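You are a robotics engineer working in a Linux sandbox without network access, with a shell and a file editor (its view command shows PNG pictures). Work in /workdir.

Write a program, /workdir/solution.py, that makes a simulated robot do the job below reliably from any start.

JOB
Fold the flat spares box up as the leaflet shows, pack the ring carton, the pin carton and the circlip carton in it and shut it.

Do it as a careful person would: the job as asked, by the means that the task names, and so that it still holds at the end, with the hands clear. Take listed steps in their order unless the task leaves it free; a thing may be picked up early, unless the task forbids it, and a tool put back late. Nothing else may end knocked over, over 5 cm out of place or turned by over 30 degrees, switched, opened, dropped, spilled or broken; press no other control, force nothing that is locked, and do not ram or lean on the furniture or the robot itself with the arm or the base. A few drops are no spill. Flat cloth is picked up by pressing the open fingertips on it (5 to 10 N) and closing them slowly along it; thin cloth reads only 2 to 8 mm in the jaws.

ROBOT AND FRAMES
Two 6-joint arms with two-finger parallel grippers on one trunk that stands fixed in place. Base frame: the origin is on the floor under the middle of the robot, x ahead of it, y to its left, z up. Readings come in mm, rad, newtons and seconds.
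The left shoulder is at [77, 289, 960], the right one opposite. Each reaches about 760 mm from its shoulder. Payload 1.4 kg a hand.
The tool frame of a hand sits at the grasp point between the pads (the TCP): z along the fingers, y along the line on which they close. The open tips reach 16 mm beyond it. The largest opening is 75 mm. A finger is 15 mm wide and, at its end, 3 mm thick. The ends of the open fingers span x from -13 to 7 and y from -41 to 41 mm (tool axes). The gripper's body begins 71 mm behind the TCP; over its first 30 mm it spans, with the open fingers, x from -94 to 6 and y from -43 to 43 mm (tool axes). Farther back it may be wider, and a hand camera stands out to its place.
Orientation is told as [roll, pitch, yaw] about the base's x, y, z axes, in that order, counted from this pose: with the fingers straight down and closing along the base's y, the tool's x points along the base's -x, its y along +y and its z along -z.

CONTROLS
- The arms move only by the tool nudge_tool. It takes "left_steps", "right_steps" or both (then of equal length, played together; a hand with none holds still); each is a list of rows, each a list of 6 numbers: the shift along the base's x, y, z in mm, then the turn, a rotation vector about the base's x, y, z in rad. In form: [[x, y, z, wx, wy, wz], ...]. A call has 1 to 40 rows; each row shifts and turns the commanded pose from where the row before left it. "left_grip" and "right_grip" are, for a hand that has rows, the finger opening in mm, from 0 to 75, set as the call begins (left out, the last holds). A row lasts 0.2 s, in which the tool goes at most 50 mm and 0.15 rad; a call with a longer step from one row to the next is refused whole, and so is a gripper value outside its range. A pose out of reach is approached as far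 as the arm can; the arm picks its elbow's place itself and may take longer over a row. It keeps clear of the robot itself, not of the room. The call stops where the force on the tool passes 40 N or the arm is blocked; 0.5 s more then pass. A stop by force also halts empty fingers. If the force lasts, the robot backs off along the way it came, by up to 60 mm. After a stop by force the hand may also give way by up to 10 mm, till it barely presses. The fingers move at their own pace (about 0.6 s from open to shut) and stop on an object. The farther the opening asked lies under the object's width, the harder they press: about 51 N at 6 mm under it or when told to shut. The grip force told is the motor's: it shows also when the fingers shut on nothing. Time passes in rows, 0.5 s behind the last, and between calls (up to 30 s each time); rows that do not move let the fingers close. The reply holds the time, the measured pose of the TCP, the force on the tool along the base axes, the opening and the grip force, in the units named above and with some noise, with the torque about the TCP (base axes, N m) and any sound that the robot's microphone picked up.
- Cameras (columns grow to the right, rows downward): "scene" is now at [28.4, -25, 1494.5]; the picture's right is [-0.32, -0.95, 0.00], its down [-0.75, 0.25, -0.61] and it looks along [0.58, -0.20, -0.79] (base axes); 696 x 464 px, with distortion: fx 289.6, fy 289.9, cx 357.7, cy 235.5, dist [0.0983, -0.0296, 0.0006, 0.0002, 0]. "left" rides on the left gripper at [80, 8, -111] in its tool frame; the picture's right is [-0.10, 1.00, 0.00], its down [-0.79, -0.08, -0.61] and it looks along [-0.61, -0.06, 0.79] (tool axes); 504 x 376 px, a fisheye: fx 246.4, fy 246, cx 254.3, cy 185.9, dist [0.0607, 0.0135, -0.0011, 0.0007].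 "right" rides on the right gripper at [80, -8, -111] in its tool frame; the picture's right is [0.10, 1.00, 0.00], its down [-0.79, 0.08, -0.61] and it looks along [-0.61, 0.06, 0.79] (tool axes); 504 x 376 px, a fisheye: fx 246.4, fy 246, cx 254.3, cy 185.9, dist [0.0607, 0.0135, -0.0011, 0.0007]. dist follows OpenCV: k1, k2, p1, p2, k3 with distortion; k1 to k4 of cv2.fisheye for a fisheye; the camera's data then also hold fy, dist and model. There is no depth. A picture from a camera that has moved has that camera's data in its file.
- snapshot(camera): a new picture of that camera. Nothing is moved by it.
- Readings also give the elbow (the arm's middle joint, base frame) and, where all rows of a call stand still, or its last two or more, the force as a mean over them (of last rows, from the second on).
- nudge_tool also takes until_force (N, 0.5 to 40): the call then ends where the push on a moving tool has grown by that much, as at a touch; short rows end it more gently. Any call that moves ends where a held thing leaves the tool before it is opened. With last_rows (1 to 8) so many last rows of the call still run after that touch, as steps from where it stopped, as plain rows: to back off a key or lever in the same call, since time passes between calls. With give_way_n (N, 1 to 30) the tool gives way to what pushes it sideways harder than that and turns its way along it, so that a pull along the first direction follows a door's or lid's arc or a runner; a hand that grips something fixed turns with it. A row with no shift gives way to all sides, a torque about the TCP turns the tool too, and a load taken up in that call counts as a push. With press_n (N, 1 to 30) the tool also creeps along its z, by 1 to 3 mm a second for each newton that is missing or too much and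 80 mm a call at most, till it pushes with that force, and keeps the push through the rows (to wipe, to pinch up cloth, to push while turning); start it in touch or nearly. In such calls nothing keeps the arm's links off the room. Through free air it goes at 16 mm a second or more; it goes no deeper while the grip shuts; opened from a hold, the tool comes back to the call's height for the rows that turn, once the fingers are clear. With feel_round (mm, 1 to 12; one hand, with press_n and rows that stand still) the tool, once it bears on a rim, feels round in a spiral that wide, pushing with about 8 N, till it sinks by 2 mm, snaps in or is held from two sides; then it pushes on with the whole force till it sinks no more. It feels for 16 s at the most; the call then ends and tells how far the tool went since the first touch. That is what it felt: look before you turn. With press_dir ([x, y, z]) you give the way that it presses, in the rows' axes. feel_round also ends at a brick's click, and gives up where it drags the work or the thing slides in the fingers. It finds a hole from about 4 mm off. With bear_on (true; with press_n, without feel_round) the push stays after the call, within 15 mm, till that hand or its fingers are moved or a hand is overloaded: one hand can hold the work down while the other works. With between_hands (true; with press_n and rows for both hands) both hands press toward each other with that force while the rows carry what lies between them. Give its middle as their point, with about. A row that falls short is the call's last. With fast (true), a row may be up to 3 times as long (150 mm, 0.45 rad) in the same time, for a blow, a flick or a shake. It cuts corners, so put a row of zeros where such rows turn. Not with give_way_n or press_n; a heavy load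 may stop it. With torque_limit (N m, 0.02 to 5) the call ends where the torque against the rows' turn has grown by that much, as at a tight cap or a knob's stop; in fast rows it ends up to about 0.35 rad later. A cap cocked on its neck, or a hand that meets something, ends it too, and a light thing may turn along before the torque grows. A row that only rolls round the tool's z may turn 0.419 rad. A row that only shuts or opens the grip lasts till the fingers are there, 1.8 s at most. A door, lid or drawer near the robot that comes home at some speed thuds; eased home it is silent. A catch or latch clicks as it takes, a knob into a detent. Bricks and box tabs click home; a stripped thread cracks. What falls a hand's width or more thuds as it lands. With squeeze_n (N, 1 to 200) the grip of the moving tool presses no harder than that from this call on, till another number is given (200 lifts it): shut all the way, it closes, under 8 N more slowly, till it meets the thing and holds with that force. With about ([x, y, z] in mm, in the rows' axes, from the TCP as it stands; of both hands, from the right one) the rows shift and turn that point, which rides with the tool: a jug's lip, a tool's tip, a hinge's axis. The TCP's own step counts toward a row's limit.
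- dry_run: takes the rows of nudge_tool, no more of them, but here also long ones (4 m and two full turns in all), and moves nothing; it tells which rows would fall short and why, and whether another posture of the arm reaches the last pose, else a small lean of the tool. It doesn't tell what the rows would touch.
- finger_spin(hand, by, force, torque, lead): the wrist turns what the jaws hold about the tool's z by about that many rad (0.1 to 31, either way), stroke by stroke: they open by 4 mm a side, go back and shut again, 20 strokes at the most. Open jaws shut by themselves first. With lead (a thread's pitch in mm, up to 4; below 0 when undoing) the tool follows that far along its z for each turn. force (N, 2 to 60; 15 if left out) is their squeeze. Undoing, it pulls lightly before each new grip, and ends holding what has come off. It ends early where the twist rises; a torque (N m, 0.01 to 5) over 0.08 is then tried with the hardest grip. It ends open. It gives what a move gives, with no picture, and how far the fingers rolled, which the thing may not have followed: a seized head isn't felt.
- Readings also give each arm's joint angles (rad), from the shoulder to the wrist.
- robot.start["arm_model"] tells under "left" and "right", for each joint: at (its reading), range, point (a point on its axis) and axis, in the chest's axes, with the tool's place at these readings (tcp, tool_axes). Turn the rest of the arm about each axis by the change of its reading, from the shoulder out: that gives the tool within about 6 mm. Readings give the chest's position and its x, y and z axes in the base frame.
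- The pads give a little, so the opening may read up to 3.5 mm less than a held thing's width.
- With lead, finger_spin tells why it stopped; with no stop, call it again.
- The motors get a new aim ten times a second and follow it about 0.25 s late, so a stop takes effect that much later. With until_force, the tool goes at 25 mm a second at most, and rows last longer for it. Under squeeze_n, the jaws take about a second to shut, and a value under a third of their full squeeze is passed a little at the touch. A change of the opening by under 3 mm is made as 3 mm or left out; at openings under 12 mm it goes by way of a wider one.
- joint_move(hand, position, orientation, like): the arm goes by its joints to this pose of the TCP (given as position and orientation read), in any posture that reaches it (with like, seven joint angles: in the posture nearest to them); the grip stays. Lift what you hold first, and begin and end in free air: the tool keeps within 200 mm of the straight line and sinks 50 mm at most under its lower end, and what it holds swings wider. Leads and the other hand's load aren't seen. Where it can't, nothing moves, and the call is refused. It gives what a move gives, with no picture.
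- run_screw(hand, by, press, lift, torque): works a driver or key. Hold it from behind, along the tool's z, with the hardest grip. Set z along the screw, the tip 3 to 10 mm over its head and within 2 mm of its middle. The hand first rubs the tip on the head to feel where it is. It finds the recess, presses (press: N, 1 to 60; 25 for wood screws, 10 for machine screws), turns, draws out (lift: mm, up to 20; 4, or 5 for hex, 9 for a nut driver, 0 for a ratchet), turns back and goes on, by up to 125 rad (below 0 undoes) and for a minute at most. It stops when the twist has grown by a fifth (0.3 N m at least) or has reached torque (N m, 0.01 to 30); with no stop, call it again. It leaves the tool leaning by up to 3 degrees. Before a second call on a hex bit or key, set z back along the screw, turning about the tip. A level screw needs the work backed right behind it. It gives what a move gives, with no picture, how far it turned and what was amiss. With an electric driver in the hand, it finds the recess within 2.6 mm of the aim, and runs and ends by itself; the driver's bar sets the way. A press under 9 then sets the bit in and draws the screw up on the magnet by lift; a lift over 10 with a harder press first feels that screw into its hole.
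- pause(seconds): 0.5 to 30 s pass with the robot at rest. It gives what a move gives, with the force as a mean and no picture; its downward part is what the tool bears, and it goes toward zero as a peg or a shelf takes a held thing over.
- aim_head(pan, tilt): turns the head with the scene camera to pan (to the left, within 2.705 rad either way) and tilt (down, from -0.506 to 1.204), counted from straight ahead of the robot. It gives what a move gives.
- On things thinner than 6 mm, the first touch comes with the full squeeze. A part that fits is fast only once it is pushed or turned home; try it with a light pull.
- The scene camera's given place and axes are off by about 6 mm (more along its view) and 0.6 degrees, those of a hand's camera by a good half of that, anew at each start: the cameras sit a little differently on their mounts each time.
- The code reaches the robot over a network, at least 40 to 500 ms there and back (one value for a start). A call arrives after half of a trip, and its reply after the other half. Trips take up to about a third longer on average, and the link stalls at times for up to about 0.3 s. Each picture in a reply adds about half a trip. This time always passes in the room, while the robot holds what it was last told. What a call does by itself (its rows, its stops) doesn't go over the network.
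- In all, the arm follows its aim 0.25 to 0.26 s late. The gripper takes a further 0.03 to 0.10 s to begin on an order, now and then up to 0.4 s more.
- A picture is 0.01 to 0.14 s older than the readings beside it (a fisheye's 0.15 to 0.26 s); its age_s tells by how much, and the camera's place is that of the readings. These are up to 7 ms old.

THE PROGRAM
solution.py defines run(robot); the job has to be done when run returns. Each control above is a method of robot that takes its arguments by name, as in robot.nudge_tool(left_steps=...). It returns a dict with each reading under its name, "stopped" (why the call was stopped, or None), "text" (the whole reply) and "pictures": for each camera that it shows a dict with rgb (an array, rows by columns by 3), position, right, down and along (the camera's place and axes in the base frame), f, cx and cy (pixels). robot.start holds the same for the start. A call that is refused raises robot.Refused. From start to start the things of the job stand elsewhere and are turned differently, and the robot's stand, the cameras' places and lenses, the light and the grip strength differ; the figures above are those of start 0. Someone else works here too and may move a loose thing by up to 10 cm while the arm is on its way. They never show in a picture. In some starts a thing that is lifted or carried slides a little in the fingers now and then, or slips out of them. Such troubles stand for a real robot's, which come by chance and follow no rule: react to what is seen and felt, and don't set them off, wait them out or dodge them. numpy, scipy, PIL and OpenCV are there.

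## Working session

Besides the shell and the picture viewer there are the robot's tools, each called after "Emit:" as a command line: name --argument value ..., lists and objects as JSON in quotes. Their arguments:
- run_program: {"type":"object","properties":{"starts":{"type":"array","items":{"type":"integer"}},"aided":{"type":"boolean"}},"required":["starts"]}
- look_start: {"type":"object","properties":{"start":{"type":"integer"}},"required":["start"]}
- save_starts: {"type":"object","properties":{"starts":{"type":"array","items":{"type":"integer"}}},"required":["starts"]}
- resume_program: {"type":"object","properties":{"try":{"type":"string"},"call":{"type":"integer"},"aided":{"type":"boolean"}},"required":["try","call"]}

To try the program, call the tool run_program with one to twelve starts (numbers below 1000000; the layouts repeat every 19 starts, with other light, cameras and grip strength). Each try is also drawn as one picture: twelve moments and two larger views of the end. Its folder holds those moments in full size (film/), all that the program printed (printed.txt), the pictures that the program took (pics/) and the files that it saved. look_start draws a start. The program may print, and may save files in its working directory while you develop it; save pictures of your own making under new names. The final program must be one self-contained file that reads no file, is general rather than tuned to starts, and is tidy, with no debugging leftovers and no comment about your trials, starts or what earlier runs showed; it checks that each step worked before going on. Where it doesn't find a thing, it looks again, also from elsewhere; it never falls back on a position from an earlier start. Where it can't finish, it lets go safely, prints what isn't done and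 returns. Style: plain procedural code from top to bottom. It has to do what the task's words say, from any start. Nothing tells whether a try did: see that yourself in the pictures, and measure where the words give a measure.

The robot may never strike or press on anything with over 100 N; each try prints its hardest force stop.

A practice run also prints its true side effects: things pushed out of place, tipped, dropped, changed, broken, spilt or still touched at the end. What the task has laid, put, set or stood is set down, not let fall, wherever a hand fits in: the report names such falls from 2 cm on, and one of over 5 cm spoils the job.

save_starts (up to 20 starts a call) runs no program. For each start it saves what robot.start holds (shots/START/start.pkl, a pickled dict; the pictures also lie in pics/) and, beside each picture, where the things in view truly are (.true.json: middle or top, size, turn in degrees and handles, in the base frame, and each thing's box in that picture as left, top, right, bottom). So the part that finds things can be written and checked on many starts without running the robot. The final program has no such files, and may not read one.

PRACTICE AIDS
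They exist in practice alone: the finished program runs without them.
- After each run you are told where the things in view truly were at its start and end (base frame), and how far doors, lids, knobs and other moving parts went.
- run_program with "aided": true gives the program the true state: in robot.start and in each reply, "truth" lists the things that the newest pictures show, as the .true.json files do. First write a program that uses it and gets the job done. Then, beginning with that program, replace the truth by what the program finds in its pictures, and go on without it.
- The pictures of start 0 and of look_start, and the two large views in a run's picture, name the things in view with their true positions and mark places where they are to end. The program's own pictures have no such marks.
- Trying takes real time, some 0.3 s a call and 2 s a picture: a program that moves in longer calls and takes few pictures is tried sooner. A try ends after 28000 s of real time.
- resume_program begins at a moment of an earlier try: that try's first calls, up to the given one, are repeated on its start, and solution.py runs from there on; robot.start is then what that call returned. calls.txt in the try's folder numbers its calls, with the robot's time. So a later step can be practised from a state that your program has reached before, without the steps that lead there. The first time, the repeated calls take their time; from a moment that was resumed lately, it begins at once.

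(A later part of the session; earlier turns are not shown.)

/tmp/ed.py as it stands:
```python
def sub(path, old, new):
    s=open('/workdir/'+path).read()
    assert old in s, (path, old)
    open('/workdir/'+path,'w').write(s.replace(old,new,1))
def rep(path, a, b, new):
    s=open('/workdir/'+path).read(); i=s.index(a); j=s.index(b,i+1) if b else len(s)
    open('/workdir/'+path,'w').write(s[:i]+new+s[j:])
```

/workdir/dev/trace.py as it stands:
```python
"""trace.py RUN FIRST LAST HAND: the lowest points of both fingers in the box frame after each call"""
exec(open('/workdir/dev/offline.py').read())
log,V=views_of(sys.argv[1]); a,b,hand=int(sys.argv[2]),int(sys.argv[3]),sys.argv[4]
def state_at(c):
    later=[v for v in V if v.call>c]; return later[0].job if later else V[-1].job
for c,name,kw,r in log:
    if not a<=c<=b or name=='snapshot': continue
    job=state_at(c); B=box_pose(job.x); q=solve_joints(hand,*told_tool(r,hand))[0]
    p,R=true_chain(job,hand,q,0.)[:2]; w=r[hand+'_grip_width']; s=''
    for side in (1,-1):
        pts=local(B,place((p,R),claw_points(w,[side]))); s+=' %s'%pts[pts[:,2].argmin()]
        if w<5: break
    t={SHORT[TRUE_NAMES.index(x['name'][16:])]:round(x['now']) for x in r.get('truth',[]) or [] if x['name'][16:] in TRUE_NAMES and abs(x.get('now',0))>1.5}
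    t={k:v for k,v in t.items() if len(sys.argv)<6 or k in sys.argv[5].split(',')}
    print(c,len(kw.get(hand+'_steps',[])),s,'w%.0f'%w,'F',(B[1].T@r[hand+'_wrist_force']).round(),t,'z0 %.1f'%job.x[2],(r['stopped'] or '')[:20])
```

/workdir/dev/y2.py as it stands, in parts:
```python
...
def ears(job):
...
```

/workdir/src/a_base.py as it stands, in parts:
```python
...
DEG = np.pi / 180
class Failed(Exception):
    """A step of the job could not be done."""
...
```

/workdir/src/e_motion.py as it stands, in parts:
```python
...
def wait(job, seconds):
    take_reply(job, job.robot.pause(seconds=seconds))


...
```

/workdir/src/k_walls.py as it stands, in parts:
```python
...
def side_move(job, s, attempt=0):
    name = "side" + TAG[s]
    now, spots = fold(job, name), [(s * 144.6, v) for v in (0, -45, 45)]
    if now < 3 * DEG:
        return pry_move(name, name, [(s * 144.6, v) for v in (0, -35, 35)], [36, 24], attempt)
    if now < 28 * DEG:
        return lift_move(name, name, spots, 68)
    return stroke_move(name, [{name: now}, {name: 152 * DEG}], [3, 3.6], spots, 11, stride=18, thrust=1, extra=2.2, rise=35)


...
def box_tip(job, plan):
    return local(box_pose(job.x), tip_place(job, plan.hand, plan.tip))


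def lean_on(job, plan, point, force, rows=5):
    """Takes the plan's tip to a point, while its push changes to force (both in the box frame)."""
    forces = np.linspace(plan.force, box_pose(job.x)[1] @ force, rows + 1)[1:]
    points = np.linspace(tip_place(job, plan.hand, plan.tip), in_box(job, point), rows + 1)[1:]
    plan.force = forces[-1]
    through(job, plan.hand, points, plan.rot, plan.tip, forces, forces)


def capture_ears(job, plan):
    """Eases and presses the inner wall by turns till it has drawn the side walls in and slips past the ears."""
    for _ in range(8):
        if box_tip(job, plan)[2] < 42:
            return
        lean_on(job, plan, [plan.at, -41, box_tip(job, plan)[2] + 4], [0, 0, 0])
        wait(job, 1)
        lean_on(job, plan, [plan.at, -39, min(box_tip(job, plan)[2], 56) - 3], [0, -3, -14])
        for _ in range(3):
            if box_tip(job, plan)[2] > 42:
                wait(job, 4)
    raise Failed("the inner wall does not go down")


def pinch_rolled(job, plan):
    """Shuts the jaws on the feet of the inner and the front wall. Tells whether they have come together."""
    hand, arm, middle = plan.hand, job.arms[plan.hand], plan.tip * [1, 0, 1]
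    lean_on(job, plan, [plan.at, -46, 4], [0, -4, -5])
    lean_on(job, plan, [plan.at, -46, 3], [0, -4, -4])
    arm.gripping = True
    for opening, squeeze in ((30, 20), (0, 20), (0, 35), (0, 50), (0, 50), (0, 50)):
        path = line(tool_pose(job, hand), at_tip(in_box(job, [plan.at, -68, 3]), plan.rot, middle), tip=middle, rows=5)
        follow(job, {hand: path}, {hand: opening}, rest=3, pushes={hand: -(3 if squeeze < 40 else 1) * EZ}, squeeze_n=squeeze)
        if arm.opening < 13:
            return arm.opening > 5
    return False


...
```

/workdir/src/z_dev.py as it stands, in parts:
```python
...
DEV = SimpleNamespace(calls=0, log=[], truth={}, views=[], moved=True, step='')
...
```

```bash
cd /workdir && ./p "" 150 '!!|--- |>> (stroke side|roll)|pushed|s[-+] [0-9]'
```

```text
== 091_start39
--- survey at call 0, clock 0
--- raise_sides at call 32, clock 73
      press[w75.0 g0 z26 I79,0.1 O154,-3.2 t0] shut[w66.8 g8 z26 I81,-0.1 O148,-4.0 t0] 24[w61.5 g8 z27 I81,2.1 O138,26.4 t35]   45 l 87/88 91/94 110/
       pushed 100% 4.0 N  s- 87
  61 r 107/109 86/95 56/61 box 489 120 y4 (-6 -4 -0) s- 48
  61 >> stroke side-: r 0.2/0.6 at [-145.  -45.] z [  0.  47. -88.] hold [32. 20.] [0. 0. 0.] var 0.0 1s
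       pushed 89% 5.4 N  s- 142 fe- -16 be- -16
  77 r 99/102 93/107 58/71 box 489 120 y4 (-7 -4 -0) s- 85 fe- -5 be- -5/7MISS
      press[w74.5 g0 z26 I75,2.3 O150,-0.5 t0] shut[w67.5 g11 z26 I79,2.5 O146,0.0 t-0] 24[w64.2 g7 z20 I76,2.0 O136,26.1 t35]  102 l 103/105 84/88 10
       pushed 100% 3.7 N  s+ 82
 119 l 86/87 97/101 142/172 box 458 138 y38 (-4 -3 +0) be- -5/6 s+ 46
 119 >> stroke side+: l 0.1/0.7 at [145.   0.] z [ 23. -24. -94.] hold [-64. -40.] [0. 0. 0.] var 0.0 1s
       pushed 91% 5.0 N  s+ 140 fe+ -11 be+ -11
 136 l 79/79 97/101 140/175 box 458 138 y38 (-4 -3 +1) be- -5/6 s+ 83/80 fe+ -1 be+ -1
--- fold_ears at call 136, clock 319
       pushed 100% 0.7 N  s- 80 fe- 126
 166 l 86/91 box 443 138 y-8 (-6 -2 +1) s- 85 be- -5/6
       pushed 100% 0.6 N  s+ 78 fe+ 134
       pushed 99% 0.1 N  s- 81 be- 128
 212 l 84/86 box 455 121 y15 (-4 -5 +0) s- 85/82
       pushed 99% 0.5 N  s+ 72 be+ 136
--- raise_front at call 229, clock 567
       pushed 99% 2.4 N  s- 77 fe- 82 fr 64 rim 22 in 7
--- lock_front at call 276, clock 685
 276 >> roll inner: r 0.7/2.1 at -12 z [ 50.  -0. -87.] hold [ 0. 40.] [ 30. -52. -80.] var 0.0 1s
       pushed 94% 5.8 N  s- 74 fe- 125 fe+ 126 fr 98 rim 52 in 12
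 345 !! the inner wall does not go down  s- 78 fe- 98 s+ 78 fe+ 98 fr 92 rim 33 in 2
 353 >> roll inner: r 1.5/3.3 at -12 z [ 61.  -0. -79.] hold [ 0. 40.] [ 33. -50. -80.] var 0.5 1s
       pushed 98% 6.1 N  s- 84 fe- 112 s+ 84 fe+ 112 fr 92 rim 67 in 13
 405 !! the right hand cannot reach where it is needed  s- 86 s+ 86
 415 !! the hands cannot get at the box 
 433 >> roll inner: r 0.2/1.7 at 0 z [ 13.  -0. -99.] hold [ 0. 40.] [  6. -59. -80.] var 1.5 4s
       pushed 100% 5.0 N  fe- 78 fe+ 79 fr 35
 455 r 44/53 box 444 64 y0 (-4 -1 +1) s- 78/88 fe- 78/90MISS s+ 79/85 fe+ 79/90 fr 51/89MISS rim 16/78MISS in 33/101MISS
 482 r 33/54 56/96 102/120 box 444 64 y0 (-5 -2 +1) s- 85 fe- 66/90MISS s+ 84 fe+ 72/90MISS fr 14/89MISS rim 18/78MISS in 34/101MISS
 482 >> roll inner: r 1.1/2.6 at 12 z [ 38.  -0. -92.] hold [-32.  40.] [-10. -50. -86.] var 2.0 1s
       pushed 0% 5.5 N  fr 3 rim 10 in 29
 497 !! the inner wall was not caught  rim 13 in 36
 505 !! the inner wall's tabs have not clicked home 
--- fail at call 505, clock 1235
== 091_start51
--- survey at call 0, clock 0
--- raise_sides at call 29, clock 52
      press[w74.8 g0 z28 I78,3.1 O153,0.3 t0] shut[w65.0 g12 z26 I82,2.4 O147,-0.4 t0] 24[w61.5 g5 z26 I84,3.8 O140,29.5 t36]   42 l 84/88 72/78 119/1
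       pushed 100% 3.9 N  s- 86
  57 r 44/99 98/98 62/82 box 456 156 y19 (-1 +6 +1) s- 46
  57 >> stroke side-: r 0.2/0.2 at [-145.    0.] z [ 24.  -0. -97.] hold [32. 20.] [0. 0. 0.] var 0.0 1s
       pushed 91% 5.8 N  s- 140 fe- -12 be- -12
  74 r 81/87 103/106 32/37 box 456 155 y20 (-0 +7 +0) s- 84/87 fe- -1 be- -1
      press[w74.2 g0 z26 I77,2.4 O151,0.1 t0] shut[w69.1 g6 z26 I78,2.4 O147,-0.0 t0] 24[w49.2 g0 z19 I82,1.9 O127,21.0 t8]  112 l 112/115 85/88 146/1
       pushed 98% 3.9 N  s+ 76
 130 l 92/93 50/50 71/84 box 415 101 y22 (+1 +5 +1) s+ 41/38
 130 >> stroke side+: l 0.1/1.3 at [145.  45.] z [  0. -24. -97.] hold [-32. -20.] [  7.  31. -95.] var 0.5 1s
       pushed 97% 5.8 N  s+ 161 fe+ -77 be+ -77
 155 l 78/90 120/130 166/181 box 415 101 y22 (+4 +6 +1) s+ 96/92 fe+ -44/-12MISS be+ -44/112MISS
--- fold_ears at call 155, clock 306
       pushed 100% 2.0 N  s- 90 fe- 120
 177 r 67/70 55/64 73/83 box 415 101 y22 (+4 +6 +1) s- 80 fe- 57/60 fe+ -44/43MISS be+ -44/115MISS
       pushed 100% 0.5 N  s- 77 fe- 140
       pushed 100% 0.2 N 
 217 l 89/92 box 406 113 y6 (+4 +7 +1) s- 84/81 fe+ -44/121MISS be+ -44/115MISS
       pushed 100% 0.5 N  s- 76 be- 132
--- raise_front at call 235, clock 472
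       pushed 56% 7.4 N  fr 18 rim 42 in 14
       pushed 99% 2.6 N  fr 61 rim 34 in 7
--- lock_front at call 316, clock 622
 316 >> roll inner: r 0.1/0.6 at 0 z [ 26.  -0. -97.] hold [ 0. 40.] [0. 0. 0.] var 0.0 1s
       pushed 100% 4.8 N  s- 86 fe- 97 s+ 93 fe+ -73 fr 89 rim 76 in 14
 344 r 38/49 box 406 113 y6 (+3 +8 +1) s- 90 fe- 90 s+ 84 fe+ -60/90MISS be+ -44/114MISS rim 79 in 100
--- end at call 351, clock 671
```

```bash
cd /workdir && python3 - <<'E'
exec(open('/workdir/dev/ed.py').read())
sub('src/k_walls.py','{name: 152 * DEG}], [3, 3.6]','{name: 135 * DEG}], [3, 3.4]')
rep('src/k_walls.py','def capture_ears','def pinch_rolled','''def capture_ears(job, plan):
    """Eases and presses the inner wall by turns till it has drawn the side walls in and slips past the ears."""
    pull = 2.5
    for _ in range(8):
        _, ahead, height = box_tip(job, plan)
        if height < 42:
            return
        if ahead < -46:
            lean_on(job, plan, [plan.at, ahead, 70], [0, 0, 0], 3)
        lean_on(job, plan, [plan.at, -39, min(height + 10, 67)], [0, 0.7, -1.2], 4)
        wait(job, 1)
        lean_on(job, plan, [plan.at, -37, min(height, 60)], [0, 0, -6], 3)
        lean_on(job, plan, [plan.at, -39, min(height, 56) - 3], [0, -pull, -14], 3)
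        for _ in range(3):
            if box_tip(job, plan)[2] > 42:
                wait(job, 4)
        pull = np.clip(pull + 0.15 * (box_tip(job, plan)[1] + 42), 0.5, 4)
    raise Failed("the inner wall does not go down")


''')
E
cat dev/ed.py; cat > dev/roll.py <<'E'
DEV_STEPS=DEV_STEPS[:5]
DEV.verbose=True
E
./build.py roll 090_start39 298
```

```text
def sub(path, old, new):
    s=open('/workdir/'+path).read()
    assert old in s, (path, old)
    open('/workdir/'+path,'w').write(s.replace(old,new,1))
def rep(path, a, b, new):
    s=open('/workdir/'+path).read(); i=s.index(a); j=s.index(b,i+1) if b else len(s)
    open('/workdir/'+path,'w').write(s[:i]+new+s[j:])
resume 090_start39 call 298
```

Emit:
resume_program --try "090_start39" --call 298 --aided true

```text
start 39: the program ran to its end; ended at 980 s after 96 calls; force stops 0; side effects: none; picture: runs/092_start39/film.png
truly, at the start (base frame, mm): flat spares box middle [490.0, 120.0, 741.0], turned 4.0 degrees; ring carton middle [612.0, -178.0, 749.0], turned -52.0 degrees; flat spares box inside top [490.0, 122.0, 743.0], turned 4.0 degrees; pin carton middle [485.0, -88.0, 750.0], turned 15.0 degrees; circlip carton middle [445.0, -173.0, 749.0], turned -140.0 degrees; flat spares box left side middle [370.0, 112.0, 741.0], turned to 0.0 degrees (shut 90.0, open 0.0); flat spares box left back ear middle [364.0, 207.0, 741.0], turned to 0.0 degrees (shut 90.0, open 0.0); flat spares box left front ear middle [376.0, 15.0, 741.0], turned to -0.0 degrees (shut 90.0, open 0.0); flat spares box left lid wing middle [368.0, 302.0, 741.0], turned to 0.0 degrees (shut 90.0, open 0.0); flat spares box inner wall middle [500.0, -30.0, 741.0], turned to -0.0 degrees (shut 90.0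, open 0.0); flat spares box back wall middle [484.0, 216.0, 741.0], turned to -0.0 degrees (shut 90.0, open 0.0); flat spares box wall top middle [498.0, -3.0, 741.0], turned to -0.0 degrees (shut 90.0, open 0.0); flat spares box front wall middle [497.0, 25.0, 741.0], turned to -0.0 degrees (shut 90.0, open 0.0); flat spares box lid middle [478.0, 306.0, 741.0], turned to 0.0 degrees (shut 90.0, open 0.0); flat spares box lid flap middle [473.0, 392.0, 741.0], turned to 0.0 degrees (shut 90.0, open 0.0); flat spares box right side middle [611.0, 128.0, 741.0], turned to 0.0 degrees (shut 90.0, open 0.0)
truly, at the end (base frame, mm): flat spares box middle [440.0, 197.0, 742.0], turned -9.0 degrees; ring carton middle [612.0, -178.0, 749.0], turned -52.0 degrees; flat spares box inside top [440.0, 198.0, 743.0], turned -9.0 degrees; pin carton middle [485.0, -88.0, 750.0], turned 15.0 degrees; circlip carton middle [445.0, -173.0, 749.0], turned -140.0 degrees; flat spares box left back ear middle [381.0, 283.0, 766.0], turned to 73.4 degrees (shut 90.0, open 0.0); flat spares box left lid wing middle [360.0, 401.0, 742.0], turned to 0.1 degrees (shut 90.0, open 0.0); flat spares box left side middle [344.0, 212.0, 766.0], turned to 88.8 degrees (shut 90.0, open 0.0); flat spares box lid middle [469.0, 381.0, 741.0], turned to 0.0 degrees (shut 90.0, open 0.0); flat spares box back wall middle [454.0, 291.0, 741.0], turned to -0.0 degrees (shut 90.0, open 0.0); flat spares box lid flap middle [482.0, 466.0, 742.0], turned to 0.0 degrees (shut 90.0, open 0.0); flat spares box right back ear middle [521.0, 258.0, 766.0], turned to 79.4 degrees (shut 90.0, open 0.0); flat spares box left front ear middle [362.0, 140.0, 766.0], turned to 89.6 degrees (shut 90.0, open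 0.0); flat spares box wall top middle [429.0, 129.0, 790.0], turned to 80.5 degrees (shut 90.0, open 0.0); flat spares box inner wall middle [429.0, 133.0, 767.0], turned to 98.5 degrees (shut 90.0, open 0.0); flat spares box front wall middle [428.0, 126.0, 766.0], turned to 89.5 degrees (shut 90.0, open 0.0)
truly, parts that move: flat spares box left side turns from 90 (shut) to 0 (open) degrees: 0 at the start, 0 to 134.4 on the way, 88.8 at the end; flat spares box left back ear turns from 90 (shut) to 0 (open) degrees: 0 at the start, -0.9 to 127.8 on the way, 73.4 at the end; flat spares box left front ear turns from 90 (shut) to 0 (open) degrees: -0 at the start, -0.9 to 140.7 on the way, 89.6 at the end; flat spares box left lid wing turns from 90 (shut) to 0 (open) degrees: 0 at the start, 0 to 0.1 on the way, 0.1 at the end; flat spares box inner wall turns from 90 (shut) to 0 (open) degrees: -0 at the start, -1.3 to 111.3 on the way, 98.5 at the end; flat spares box back wall turns from 90 (shut) to 0 (open) degrees: -0 at the start, -0.3 to 0.3 on the way, -0 at the end; flat spares box wall top turns from 90 (shut) to 0 (open) degrees: -0 at the start, -0 to 97.6 on the way, 80.5 at the end; flat spares box front wall turns from 90 (shut) to 0 (open) degrees: -0 at the start, -0 to 103.6 on the way, 89.5 at the end
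```

```bash
cd /workdir && ./p "" 170 | head -50
```

```text
== 092_start39
--- lock_front at call 298, clock 758
 298 >> roll inner: r 0.9/2.0 at 0 z [ 61.  -0. -79.] hold [ 0. 40.] [ 31. -51. -80.] var 0.0 1s
 303 r 60/80 box 442 197 y-8 (-6 -4 +0) s- 73/76 fe- 73/76 be- 74 s+ 75 fe+ 79 be+ 80 fr 37 rim 8
       pushed 98% 6.0 N  s- 68 fe- 141 s+ 69 fe+ 141 fr 104 rim 50 in 12
       lean [  0. -39.  67.] [0, 0.7, -1.2] at [  0.6 -37.6  71.6]  fe- 119 fe+ 119 fr 99 rim 41 in 6
       lean [  0. -37.  60.] [0, 0, -6] at [ -0.2 -33.5  64.4]  fe- 127 fe+ 126 rim 49 in 10
       lean [  0. -39.  53.] [0, -2.5, -14] at [ -1.2 -32.1  61.3]  s- 72 fe- 130 s+ 72 fe+ 130 rim 52
       lean [  0. -39.  67.] [0, 0.7, -1.2] at [  0.7 -37.1  67. ]  fe- 119 fe+ 120
       lean [  0.  -37.   58.7] [0, 0, -6] at [ -0.6 -35.5  63.6]  s- 75 s+ 76 fr 96
       lean [  0. -39.  53.] [0, np.float64(-3.8980302559783997), -14] at [ -1.1 -34.7  60.4]  fe- 123 rim 58
       lean [  0. -39.  67.] [0, 0.7, -1.2] at [ -0.4 -39.2  67.2]  s- 79 fe- 108 s+ 79 fe+ 109 fr 93 in 6
       lean [  0.  -37.   57.8] [0, 0, -6] at [ -0.6 -37.8  59.5]  s- 83 s+ 83 rim 65 in 11
       lean [  0. -39.  53.] [0, np.float64(-4.0), -14] at [ -1.4 -36.9  55.4]  fe- 111 rim 70 in 14
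       lean [  0. -46.   4.] [0, -4, -5] at [ -3.4 -46.3   4.3]  s- 90 fe- 90 s+ 90 fe+ 90 fr 89 rim 94 in 65
       lean [  0. -46.   3.] [0, -4, -4] at [ -3.3 -47.3   3.6] 
 349 !! the box does not look as it should  s- 84 fe- 85 s+ 84 fe+ 85 fr 63 rim 51 in 59
 349 r 28/55 49/83 26/36 box 441 196 y-9 (-5 -3 +1) fr 63/90MISS rim 51/78MISS in 59/101MISS
 359 A 230/273 box 440 197 y-9 (-5 -5 +0) fe- 85/92 rim 51/75MISS in 59/39MISS
 359 >> roll inner: r 0.9/2.0 at -12 z [ 50.  -0. -87.] hold [ 0. 40.] [ 31. -51. -80.] var 0.5 1s
 363 r 68/75 box 440 197 y-9 (-4 -3 +0) fe- 85/92 rim 51/73MISS in 59/38MISS
       pushed 51% 5.1 N  fe- 94 s+ 92 fr 90
       lean [-12.  -39.   57.2] [0, 0.7, -1.2] at [-12.7 -39.5  51.9]  fe- 88 s+ 84 fr 80
       lean [-12.  -37.   47.2] [0, 0, -6] at [-14.6 -39.2  25.8]  s- 87 s+ 87 fr 86 rim 60 in 79
       lean [-12.  -39.   44.2] [0, -2.5, -14] at [-21.8 -53.9   3.7]  rim 75 in 92
       lean [-12. -46.   4.] [0, -4, -5] at [-22.2 -55.    2.9] 
       lean [-12. -46.   3.] [0, -4, -4] at [-22.1 -55.    3.1] 
 383 r 51/51 box 440 197 y-9 (-5 -3 +0) fr 90 in 105/101
       lean [  0.  -67.5  62. ] [0, 0, 0] at [ -0.1 -69.1  60.6] 
       lean [  0.  -67.5  56. ] [0, 0, 0] at [ -0.1 -68.5  56.2] 
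   [386] heard: click, click
       lean [  0.  -67.5  50. ] [0, 0, -3] at [ -1.2 -67.1  51.9]  rim 80 in 99
       lean [  0.  -67.5  50. ] [0, 0, -8] at [ -1.4 -67.4  51.6] 
       lean [  0.  -67.5  52. ] [0, 0, 0] at [ -1.  -68.2  52.5] 
       lean [  0.  -67.5  72. ] [0, 0, 0] at [ -1.5 -69.5  70.7] 
 390 r 51/52 box 440 197 y-9 (-5 -4 +0)
--- end at call 390, clock 966
```

```bash
cd /workdir && python3 dev/trace.py 092_start39 336 348 right fr,rim,in,s-,fe- | cut -c1-170;  python3 dev/trace.py 092_start39 376 382 right fr,rim,in,s-,fe- | cut -c1-170; python3 dev/trace.py 090_start52 318 326 right fr,rim,in,s-,fe- | cut -c1-170; sed -n '/^def stand_off/,/^def park/p' src/f_clear.py
```

```text
336 0  [ -1.2 -42.2  38.5] [  -2.4 -110.9   38.8] w66 F [0. 2. 7.] {'rim': 98, 'fr': 88, 'in': 17, 'fe-': 93, 's-': 91} z0 739.8 
337 5  [ -2.9 -47.6   1.3] [  -3.4 -116.3    2.2] w66 F [-2.  4. 10.] {'fr': 89, 'in': 65, 'rim': 94, 'fe-': 90, 's-': 90} z0 739.8 
338 5  [ -2.2 -47.5   1.9] [  -2.3 -116.2    2.9] w66 F [-5. -8.  8.] {'fr': 89, 'in': 65, 'rim': 94, 'fe-': 90, 's-': 90} z0 739.8 
339 9  [ -3.4 -44.    4.2] [ -3.5 -76.5   3.3] w30 F [-3. -9.  5.] {'in': 63, 'fr': 89, 'rim': 94, 'fe-': 90, 's-': 90} z0 739.8 
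340 8  [ -0.7 -49.5   5.6] [ -0.8 -75.2   4.7] w23 F [ 4. 13.  0.] {'in': 72, 'fr': 89, 'rim': 90, 'fe-': 90, 's-': 89} z0 739.8 
341 8  [ -1.2 -57.4   3.9] [ -1.4 -74.7   3.6] w15 F [-5. -8.  6.] {'fr': 90, 'in': 101, 'rim': 71, 'fe-': 90, 's-': 88} z0 739.8 
342 8  [ -0.8 -61.8   4.9] [ -0.9 -72.8   4.9] w8 F [ -6. -11.   4.] {'fr': 90, 'in': 111, 'rim': 69, 'fe-': 90, 's-': 88} z0 739.8 
343 2  [ -0.7 -63.4   6.4] [ -0.8 -74.4   6.4] w8 F [ 3. 10.  1.] {'fr': 90, 'in': 111, 'rim': 69, 'fe-': 90, 's-': 88} z0 739.8 
344 3  [  0.9 -45.8   7.3] [  0.4 -86.8   6.8] w38 F [-1.  2. -0.] {'fr': 88, 'in': 88, 'rim': 69, 'fe-': 89, 's-': 88} z0 739.8 
345 6  [-44.6 -46.1  60.1] [-44.9 -87.1  59.8] w38 F [ 4. 11. -1.] {'fe-': 85, 'in': 59, 'rim': 51, 'fr': 63, 's-': 84} z0 739.8 
346 6  [  0.7 -68.6  68.8] w0 F [ -6. -13.  -1.] {'in': 59, 'rim': 51, 'fr': 63, 'fe-': 85, 's-': 84} z0 739.8 
376 8  [-20.9 -52.    3.8] [-20.6 -87.    4.5] w32 F [-2. -8.  7.] {'fr': 89, 'in': 93, 'rim': 75, 'fe-': 90, 's-': 88} z0 740.2 
377 8  [-18.9 -58.9   3.8] [-18.7 -76.6   3.7] w15 F [-1.  2.  7.] {'fr': 90, 'in': 102, 'rim': 70, 'fe-': 91, 's-': 88} z0 740.2 
378 8  [-18.8 -63.    3.7] [-18.7 -74.    3.8] w8 F [-6. -8.  6.] {'fr': 90, 'in': 110, 'rim': 70, 'fe-': 90, 's-': 88} z0 740.2 
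379 2  [-19.4 -61.5   5.8] [-19.3 -72.5   5.8] w8 F [ 5. 12.  3.] {'fr': 90, 'in': 110, 'rim': 70, 'fe-': 90, 's-': 88} z0 740.2 
380 3  [-17.5 -50.2   6.5] [-17.2 -90.2   7.2] w38 F [3. 7. 0.] {'fr': 90, 'in': 106, 'rim': 72, 'fe-': 90, 's-': 88} z0 740.2 
381 6  [-55.5 -48.8  61. ] [-55.3 -88.8  61.6] w38 F [ 1.  2. -3.] {'fe-': 90, 'rim': 73, 'in': 105, 'fr': 90, 's-': 88} z0 740.2 
382 7  [  4. -66.  69.] w0 F [-1. -1.  0.] {'rim': 74, 'in': 105, 'fr': 90, 'fe-': 90, 's-': 88} z0 740.2 
318 8  [ 16.8 -65.2   2.7] [ 16.8 -76.2   2.7] w8 F [ 6.  3. -3.] {'fr': 90, 'in': 110, 'rim': 70, 'fe-': 90, 's-': 88} z0 742.1 
319 2  [ 15.8 -64.5   2.6] [ 15.8 -75.5   2.5] w8 F [-2.  1. -1.] {'fr': 90, 'in': 110, 'rim': 70, 'fe-': 90, 's-': 88} z0 742.1 
320 3  [ 16.  -49.4   2.7] [ 16.  -90.4   2.5] w38 F [ 3.  2. -0.] {'fr': 90, 'in': 104, 'rim': 75, 'fe-': 90, 's-': 88} z0 742.1 
321 6  [ 17.5 -49.2  71.4] [ 17.8 -90.2  71.5] w38 F [-1.  1. -3.] {'rim': 76, 'in': 103, 'fr': 90, 'fe-': 90, 's-': 88} z0 742.1 
322 4  [ -9.6 -66.2  70.8] w0 F [ 9.  5. -1.] {'rim': 76, 'in': 102, 'fr': 90, 'fe-': 90, 's-': 89} z0 742.1 
324 5  [-10.9 -65.9  60.2] w0 F [-1.  0.  3.] {'rim': 77, 'in': 102, 'fr': 90, 'fe-': 90, 's-': 89} z0 742.1 
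325 2  [ -9.5 -67.6  54.5] w0 F [0. 1. 2.] {'rim': 77, 'in': 102, 'fr': 90, 'fe-': 90, 's-': 89} z0 742.1 
326 5  [ -0.3 -65.6  49. ] w0 F [-2. -1.  7.] {'rim': 80, 'in': 99, 'fr': 90, 'fe-': 90, 's-': 89} z0 742.1 
def stand_off(job, hand, distance=30.0):
    """Lets go, and draws a hand back from what it touches."""
    arm = job.arms[hand]
    position, rot = tool_pose(job, hand)
    ways = [EZ - 0.6 * rot[:, 2], EZ + unit((ARM_BASE[hand] - position) * [1, 1, 0]), -rot[:, 2]]
    if arm.gripping:
        send(job, {hand: arm.q[None]}, rest=1)
        open_jaws(job, hand, min(max(PINCH_OPENING, arm.opening + 12), WIDE))
        ways, distance = ways[-1:] + ways, max(distance, 45)
    arm.holds = None
    for way in ways:
        goal = (position + distance * unit(way), rot)
        if motor_joints(job, hand, *goal)[1] > 0:
            follow(job, {hand: line(tool_pose(job, hand), goal, 12)}, free=True)
            return


def park(job, hand):
```

```bash
cd /workdir && cat src/c_vision.py src/g_survey.py
```

```text
# ---------------------------------------------------------------- seeing the box

SHELF = grid_points(np.linspace(20, 165, 4), np.linspace(-420, 420, 9), [860, 900])


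def take_picture(job, name):
    return job.robot.snapshot(camera=name)["pictures"][name]


def colour_maps(picture):
    """Warmth (log of red over blue) and log brightness."""
    rgb = cv2.GaussianBlur(picture["rgb"].astype(np.float32), (0, 0), 0.7) + 6
    return np.log(rgb[..., 0] / rgb[..., 2]), np.log(rgb.mean(2))


def sample(image, pixels, beyond=np.nan):
    pixels = np.asarray(pixels, np.float32)
    flat = pixels.reshape(-1, pixels.shape[-2], 2) if pixels.ndim > 2 else pixels[None]
    if flat.size == 0:
        return np.zeros(pixels.shape[:-1], np.float32)
    values = cv2.remap(image, flat, None, cv2.INTER_LINEAR, borderMode=cv2.BORDER_CONSTANT, borderValue=beyond)
    return values.reshape(pixels.shape[:-1] + image.shape[2:])


def robot_mask(job, name, picture, camera):
    """1 where the robot may hide the scene, or the lens gives no picture."""
    mask = np.zeros(picture["rgb"].shape[:2], np.uint8)
    shapes = [SHELF] if name == "scene" else []
    for hand in HANDS:
        parts = arm_shapes(job, hand)
        shapes += parts[:3] if hand == name else parts
    for points in shapes:
        points = points[unit(local(camera, points))[:, 2] > (0.3 if name == "scene" else 0.05)]
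        if len(points) > 2:
            cv2.fillConvexPoly(mask, cv2.convexHull(project(picture, camera, points).round().astype(np.int32)), 1)
    if name != "scene":
        rows, columns = np.indices(mask.shape)
        mask[np.hypot(columns - picture["cx"], rows - picture["cy"]) > 1.13 * picture["f"]] = 1
    size = 5 if name == "scene" else 9
    return cv2.dilate(mask, np.ones((size, size), np.uint8)).astype(np.float32)


def new_view(job, name, picture):
    camera, slope = camera_state(job, name, picture)
    warmth, light = colour_maps(picture)
    return SimpleNamespace(name=name, picture=picture, camera=camera, slope=slope, state=job.x.copy(), warmth=warmth,
                           light=light, mask=robot_mask(job, name, picture, camera), card=0.45, fit=None)


def shifted_camera(camera, change):
    return camera[0] + change[:3], turn(change[3:]) @ camera[1]


def view_camera(job, view):
    """The camera's pose for a view, by all that is known now."""
    return shifted_camera(view.camera, view.slope @ (job.x - view.state))


def visible_edges(view, camera, poses):
    """Where the panels' edges lie in the picture, and whether card or background lies beyond them."""
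    panel, crease = EDGES.panel, EDGES.crease
    rots = np.array([p[1] for p in poses])[panel]
    points = np.array([p[0] for p in poses])[panel] + np.einsum("nij,nj->ni", rots, EDGES.at)
    outward = np.einsum("nij,nj->ni", rots, EDGES.normal)
    along = np.cross(rots[..., 2], outward)
    ray = unit(points - camera[0])
    facing = -(ray * rots[..., 2]).sum(1)
    across = unit(np.cross(along, ray))
    across *= np.sign((across * outward).sum(1))[:, None]
    points = points + HALF_CARD * np.where(crease[:, None], across, rots[..., 2] * np.sign(facing)[:, None])
    pixels = project(view.picture, camera, points)
    gradient = np.stack([project(view.picture, camera, points + e) - pixels for e in np.eye(3)], -1)
    normal = unit(np.einsum("nij,nj->ni", gradient, along)[:, ::-1] * [1, -1])
    scale = np.einsum("ni,nij,nj->n", normal, gradient, across)
    normal *= np.sign(scale)[:, None]
    scale = np.maximum(np.abs(scale), 0.05)
    rows = np.arange(len(panel))
    depths = ray_depths(poses, camera[0], points - across * 1.0, 1.0)
    depths[panel, rows] = np.inf
    distance = np.linalg.norm(points - camera[0], axis=1)
    seen = depths.min(0) > 1 - 5 / distance
    depths = ray_depths(poses, camera[0], points + across * (1.5 + 2.5 / scale)[:, None])
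    depths[panel, rows] = np.inf
    backed = np.isfinite(depths.min(0))
    seen &= ~(backed & (crease | (depths.min(0) < 1 + 7 / distance)))
    seen &= (sample(view.mask, pixels, 1.0) < 0.5) & (local(camera, points)[:, 2] > 20)
    seen &= np.abs(facing) * scale * 35 > 3
    return SimpleNamespace(panel=panel[seen], points=points[seen], pixels=pixels[seen], normal=normal[seen],
                           scale=scale[seen], backed=backed[seen],
                           gradient=np.einsum("ni,nij->nj", normal, gradient)[seen])


def card_warmth(view, edges):
    inside = sample(view.warmth, edges.pixels - 5 * edges.normal)
    inside = inside[np.isfinite(inside)]
    return float(np.clip(np.percentile(inside, 75), 0.22, 0.75)) if len(inside) > 10 else 0.45


def edge_strength(view, edges, reach):
    """How much each place along the edges' normals looks like the edge of card."""
    offsets = np.arange(-reach - 2.5, reach + 2.6, 0.5)
    pixels = edges.pixels[:, None] + edges.normal[:, None] * offsets[:, None]
    warmth, light = sample(view.warmth, pixels), sample(view.light, pixels)
    free = sample(view.mask, pixels, 1.0) < 0.5
    cooler = warmth[:, 3:-7] - warmth[:, 7:-3]
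    darker = light[:, 3:-7] - light[:, 7:-3]
    on_card = warmth[:, :-10] > view.card - 0.2
    off_card = warmth[:, 10:] < view.card - 0.17
    silhouette = (np.maximum(cooler, 0) + 0.6 * np.abs(darker)) * np.where(off_card, 1.0, 0.3)
    inner = np.maximum(darker, -0.7 * darker) * np.where(off_card, 0.3, 1.0)
    strength = np.where(edges.backed[:, None], inner, silhouette) * (on_card & free[:, :-10] & free[:, 10:])
    return offsets[5:-5], np.nan_to_num(strength)


def strongest(offsets, strength, spread, least):
    """For each profile the offset of the best peak near its middle, and whether there is one."""
    padded = np.pad(strength, ((0, 0), (2, 2)))
    peaks = (strength >= padded[:, 1:-3]) & (strength >= padded[:, 3:-1]) & (strength > least)
    score = peaks * np.minimum(strength, 0.35) * np.exp(-0.5 * (offsets / spread[:, None]) ** 2)
    best = score.argmax(1)
    rows = np.arange(len(best))
    near = np.stack([padded[rows, best + k] for k in range(5)], 1)
    near = np.maximum(near - 0.5 * near[:, 2:3], 1e-9)
    return offsets[best] + 0.5 * (near @ np.arange(-2, 3)) / near.sum(1), score[rows, best] > 0.1 * least


def edge_slopes(edges, camera, poses):
    """Pixels by which each edge moves outward for a unit change of box pose, creases and camera pose."""
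    g = edges.gradient
    origin, rot = poses[0]
    yaw = unit(rot[:, 0] * [1, 1, 0])
    axes = np.array([yaw, np.cross(EZ, yaw), EZ])
    pivots = np.array([place(pose, p.point) for pose, p in zip(poses[1:], PANELS[1:])])
    creases = np.array([pose[1] @ p.axis for pose, p in zip(poses[1:], PANELS[1:])])
    folds = np.einsum("nkj,nj->nk", np.cross(creases, edges.points[:, None] - pivots), g) * MOVED_BY[edges.panel]
    return np.hstack([g, np.cross(edges.points - origin, g) @ axes.T, folds,
                      -g, -np.cross(edges.points - camera[0], g)])


def fit_box(job, view):
    """Fits the box's edges to one picture, and corrects the filter if enough of them are found."""
    slope = np.vstack([np.eye(len(job.x))[:20], view.slope])
    jitter = [0.3] * 3 + [0.0005 if view.name == "scene" else 0.0012] * 3
    prior = slope @ job.cov @ slope.T + np.diag(np.r_[[1e-12] * 20, np.square(jitter)])
    weight = np.linalg.inv(prior)
    change, posterior, shown, sought, count = np.zeros(26), prior, 0, 0, 0
    for shrink in (1.0, 0.7, 0.5, 0.3, 0.18, 0.1, 0.05, 0.0, 0.0):
        state = job.x[:20] + change[:20]
        camera = shifted_camera(view_camera(job, view), change[20:])
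        poses = panel_poses(box_pose(state), state[FOLDS])
        edges = visible_edges(view, camera, poses)
        if len(edges.panel) < 8:
            break
        view.card = card_warmth(view, edges)
        slopes = edge_slopes(edges, camera, poses)
        noise = np.hypot(0.45, 0.5 * edges.scale)
        leeway = np.sqrt(np.maximum(np.einsum("ni,ij,nj->n", slopes, shrink ** 2 * prior + posterior * (shrink < 1),
                                             slopes), 0))
        spread = np.minimum(np.hypot(leeway, 1.5 * noise), 22)
        found, ok = strongest(*edge_strength(view, edges, np.ceil(2.2 * spread.max())), spread, 0.05)
        step = np.zeros(26)
        for width in (1.5, 1.0, 0.6, 0.4):
            miss = found - slopes @ step
            tolerance = np.hypot(width * np.minimum(leeway, 22), 1.3 * noise)
            trust = ok * np.where(edges.backed, 0.5, 1.0) / (1 + (miss / tolerance) ** 2) ** 2
            trust = trust / (2.0 * np.hypot(noise, 0.25 * shrink * leeway)) ** 2
            posterior = np.linalg.inv(weight + slopes.T @ (slopes * trust[:, None]))
            step = posterior @ (slopes.T @ (trust * found) - weight @ change)
        change = change + step
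        good = ok & (np.abs(found - slopes @ step) < 2.5 * noise)
        count, shown, sought = good.sum(), good[~edges.backed].sum(), (~edges.backed).sum()
    view.fit = SimpleNamespace(count=count, shown=shown, sought=sought)
    if count >= 25 and shown > 0.5 * sought:
        absorb(job, slope, prior, change, posterior)


def fit_share(views):
    """The share of the box's outline that fitted views show, which is low too if they show little of it."""
    return sum(view.fit.shown for view in views) / max(sum(view.fit.sought for view in views), 25)


def edge_support(job, view):
    """By how much the edges that a view shows where they are expected outweigh those it does not."""
    edges = visible_edges(view, view_camera(job, view), present_panels(job))
    shown = edge_strength(view, edges, 1.5)[1].max(1, initial=0)
    return np.where(edges.backed, 0.6, 1) * np.clip(2 * edges.scale, 0.4, 1) @ (np.minimum(shown / 0.12, 1) - 0.55)


def fit_views(job, views):
    """Fits the box to several views. Returns the support that its edges then have."""
    for view in views:
        fit_box(job, view)
    return sum(edge_support(job, view) for view in views)


def read_creases(job, views):
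    """Fits the box to several views, trying each crease that is in doubt from all its angles."""
    spreads = crease_spreads(job)
    for k in np.flatnonzero(spreads > 9 * DEG):
        name, found = PANELS[k + 1].name, []
        for angle in (fold(job, name), *np.arange(-12, 121, 12) * DEG):
            trial = twin(job)
            expect(trial, name, angle, 7 * DEG)
            support = fit_views(trial, views)
            surprise = 3 * np.log1p(((fold(trial, name) - fold(job, name)) / spreads[k]) ** 2 / 2)
            found.append((support - surprise, fold(trial, name), crease_spreads(trial)[k]))
        _, angle, spread = max(found)
        expect(job, name, angle, 5 * DEG if spread < 5 * DEG else spreads[k])
    fit_views(job, views)


def finger_outline(opening):
    """Points on the fingers' outline as their own camera sees it, with the edges' directions and outsides."""
    rows = []
    for side in (1, -1):
        for z in np.arange(13.0, -10, -2):
            back, front = (np.interp(-z, -FINGER[:, 0], FINGER[:, k]) for k in (1, 2))
            thick = 3 + 0.05 * (16 - z) + 0.003 * (16 - z) ** 2
            rows.append([back, side * opening / 2, z, 0.8, 0, 1, 0, -side, 0])
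            rows.append([front, side * (opening / 2 + thick), z, -0.08, -side * 0.15, 1, 0, side, 0])
        for y in (1.0, 1.4, 1.8):
            rows.append([6, side * (opening / 2 + y), 16, 0, 1, 0, 0, 0, 1])
    rows = np.array(rows)
    return rows[:, :3], rows[:, 3:6], rows[:, 6:]


def fit_fingers(job, hand, picture):
    """Finds how the hand's camera sits on its mount from where it sees the open fingers."""
    points, along, away = finger_outline(job.arms[hand].opening)
    light = np.exp(colour_maps(picture)[1])
    slope = np.eye(len(job.x))[ARM[hand]][-6:]
    prior = slope @ job.cov @ slope.T
    weight = np.linalg.inv(prior)
    change = np.zeros(6)
    for spread in (7.0, 5.0, 3.0, 2.0, 1.5, 1.5):
        camera = shifted_camera(camera_mount(job, hand), change)
        pixels = project(picture, camera, points)
        gradient = np.stack([project(picture, camera, points + e) - pixels for e in np.eye(3)], -1)
        normal = unit(np.einsum("nij,nj->ni", gradient, along)[:, ::-1] * [1, -1])
        normal *= np.sign(np.einsum("ni,nij,nj->n", normal, gradient, away))[:, None]
        g = np.einsum("ni,nij->nj", normal, gradient)
        offsets = np.arange(-2.5 * spread - 1, 2.5 * spread + 1.1, 0.5)
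        profile = sample(light, pixels[:, None] + normal[:, None] * offsets[:, None])
        rise = (profile[:, 4:] - profile[:, :-4]) / 150 * (profile[:, :-4] < 120)
        found, ok = strongest(offsets[2:-2], np.nan_to_num(rise), np.full(len(points), spread), 0.1)
        slopes = np.hstack([-g, -np.cross(points - camera[0], g)])
        step = np.zeros(6)
        for tolerance in (spread, spread / 2):
            trust = ok / (1 + ((found - slopes @ step) / tolerance) ** 2) ** 2 / 0.8 ** 2
            posterior = np.linalg.inv(weight + slopes.T @ (slopes * trust[:, None]))
            step = posterior @ (slopes.T @ (trust * found) - weight @ change)
        change = change + step
    share = (ok & (np.abs(found) < 1.2)).mean()
    if share > 0.7:
        absorb(job, slope, prior, change, posterior)
    return share > 0.7


# ---------------------------------------------------------------- looking round

def take_view(job, name):
    return new_view(job, name, take_picture(job, name))


def look(job, name):
    """Takes a picture and corrects the filter by the box's edges in it."""
    view = take_view(job, name)
    fit_box(job, view)
    return view


def glance(job, hand):
    """Checks the box with a hand's camera, and with the other cameras too if anything is in doubt."""
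    loosen(job, 1.0, 0.5 * DEG)
    views, trial = [take_view(job, hand)], twin(job)
    fit_box(trial, views[0])
    if crease_spreads(job).max() > 6 * DEG or fit_share(views) < 0.75:
        views, trial = views + [take_view(job, name) for name in (OTHER[hand], "scene")], twin(job)
        read_creases(trial, views)
    if fit_share(views) < 0.65:
        raise Failed("the box does not look as it should")
    job.x, job.cov = trial.x, trial.cov


def aim_head(job, pan):
    take_reply(job, job.robot.aim_head(pan=float(pan), tilt=1.0))


def locate_box(job, near, reach):
    """Searches the head camera's pictures for the box. Returns the view that shows it."""
    for pan in (0.0, -0.5, 0.5):
        aim_head(job, heading_of(near) + pan)
        view, trial = take_view(job, "scene"), twin(job)
        score, x, y, yaw = find_box(job, view, near, reach, np.arange(0, 360, 4) * DEG)
        trial.x[STAND] = x, y, wrap(yaw)
        loosen(trial, shift=12)
        read_creases(trial, [view])
        if score > 0.3 and fit_share([view]) > 0.65:
            job.x, job.cov = trial.x, trial.cov
            return view
    raise Failed("the box was not found")


def look_again(job):
    """With the hands parked, finds where the box is and how it is folded."""
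    loosen(job, 4, 5 * DEG)
    aim_head(job, heading_of(job.x))
    views, trial = [take_view(job, name) for name in ("scene", *HANDS)], twin(job)
    read_creases(trial, views)
    if fit_share(views[:1]) > 0.85:
        job.x, job.cov = trial.x, trial.cov
    else:
        locate_box(job, job.x[:2], 300)
        read_creases(job, views)


def view_pose(job, hand, target, distance, twist=0.0, sideways=0.0):
    """A clear pose from which the hand's camera sees target just beyond the fingertips, or None."""
    toward = bearing(hand, target)
    eye, axes = camera_mount(job, hand)
    for lean in np.arange(0, 1.0, 0.1):
        rot = hand_rotation(toward + twist, np.hypot(lean, sideways), toward + np.arctan2(sideways, lean))
        position = target - rot @ (eye + distance * unit(axes @ [0, -0.2, 1]))
        position[2] = max(position[2], job.x[2] + 75)
        q, room = motor_joints(job, hand, position, rot)
        if room > 0.12 and hand_gaps(job, hand, q[None], WIDE, present_panels(job))[1][0] > 25:
            return position, rot
    return None


def calibrate(job, hand):
    """Looks at the flat blank from several postures, which shows the arm's and the camera's errors."""
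    fingers = 0
    for twist, sideways, distance in ((0, 0, 300), (0.9, 0.3, 260), (-0.9, -0.3, 260), (0, 0, 235)):
        pose = view_pose(job, hand, in_box(job, [0, 30, 0]), distance, twist, sideways)
        if pose is None:
            continue
        travel(job, hand, pose, WIDE)
        wait(job, 0.5)
        picture = take_picture(job, hand)
        if fingers < 2:
            fingers += fit_fingers(job, hand, picture)
        view, trial = new_view(job, hand, picture), twin(job)
        fit_box(trial, view)
        if fit_share([view]) > 0.7:
            job.x, job.cov = trial.x, trial.cov
        else:
            park(job, hand)
            look_again(job)
    park(job, hand)


def note_cartons(job, view, names):
    """Notes where a view shows these cartons. Returns those that it does not show."""
    return [name for name in names if not find_carton(job, view, name, np.array([420.0, 0, 0]), 480)]


def search_cartons(job, names):
    """Looks for cartons with the head, then with the hands' cameras. Returns those that were not found."""
    for pan in (-0.4, 0.3):
        if names:
            aim_head(job, pan)
            names = note_cartons(job, look(job, "scene"), names)
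    aim_head(job, heading_of(job.x))
    for hand, x, y in (("right", 270, -120), ("right", 480, -120), ("left", 270, 150), ("left", 480, 150)):
        pose = view_pose(job, hand, np.array([x, y, job.x[2]]), 330) if names else None
        if pose is not None:
            travel(job, hand, pose, WIDE)
            names = note_cartons(job, look(job, hand), names)
            park(job, hand)
    return names


def survey(job):
    """Finds the blank, the leaflet, the table and the cartons, and the errors of the arms and cameras."""
    paths = {hand: line(tool_pose(job, hand), park_pose(hand), rows=12) for hand in HANDS}
    follow(job, paths, {hand: WIDE for hand in HANDS}, free=True)
    view = locate_box(job, np.array([400.0, 80.0]), 400)
    for pan in (0.7, -0.3):
        if find_leaflet(job, view):
            break
        aim_head(job, pan)
        view = look(job, "scene")
    for hand in HANDS:
        calibrate(job, hand)
    aim_head(job, heading_of(job.x))
    view = look(job, "scene")
    find_leaflet(job, view)
    find_table(job, view)
    search_cartons(job, note_cartons(job, view, CARTON_SIZE))
    note_footing(job)
```

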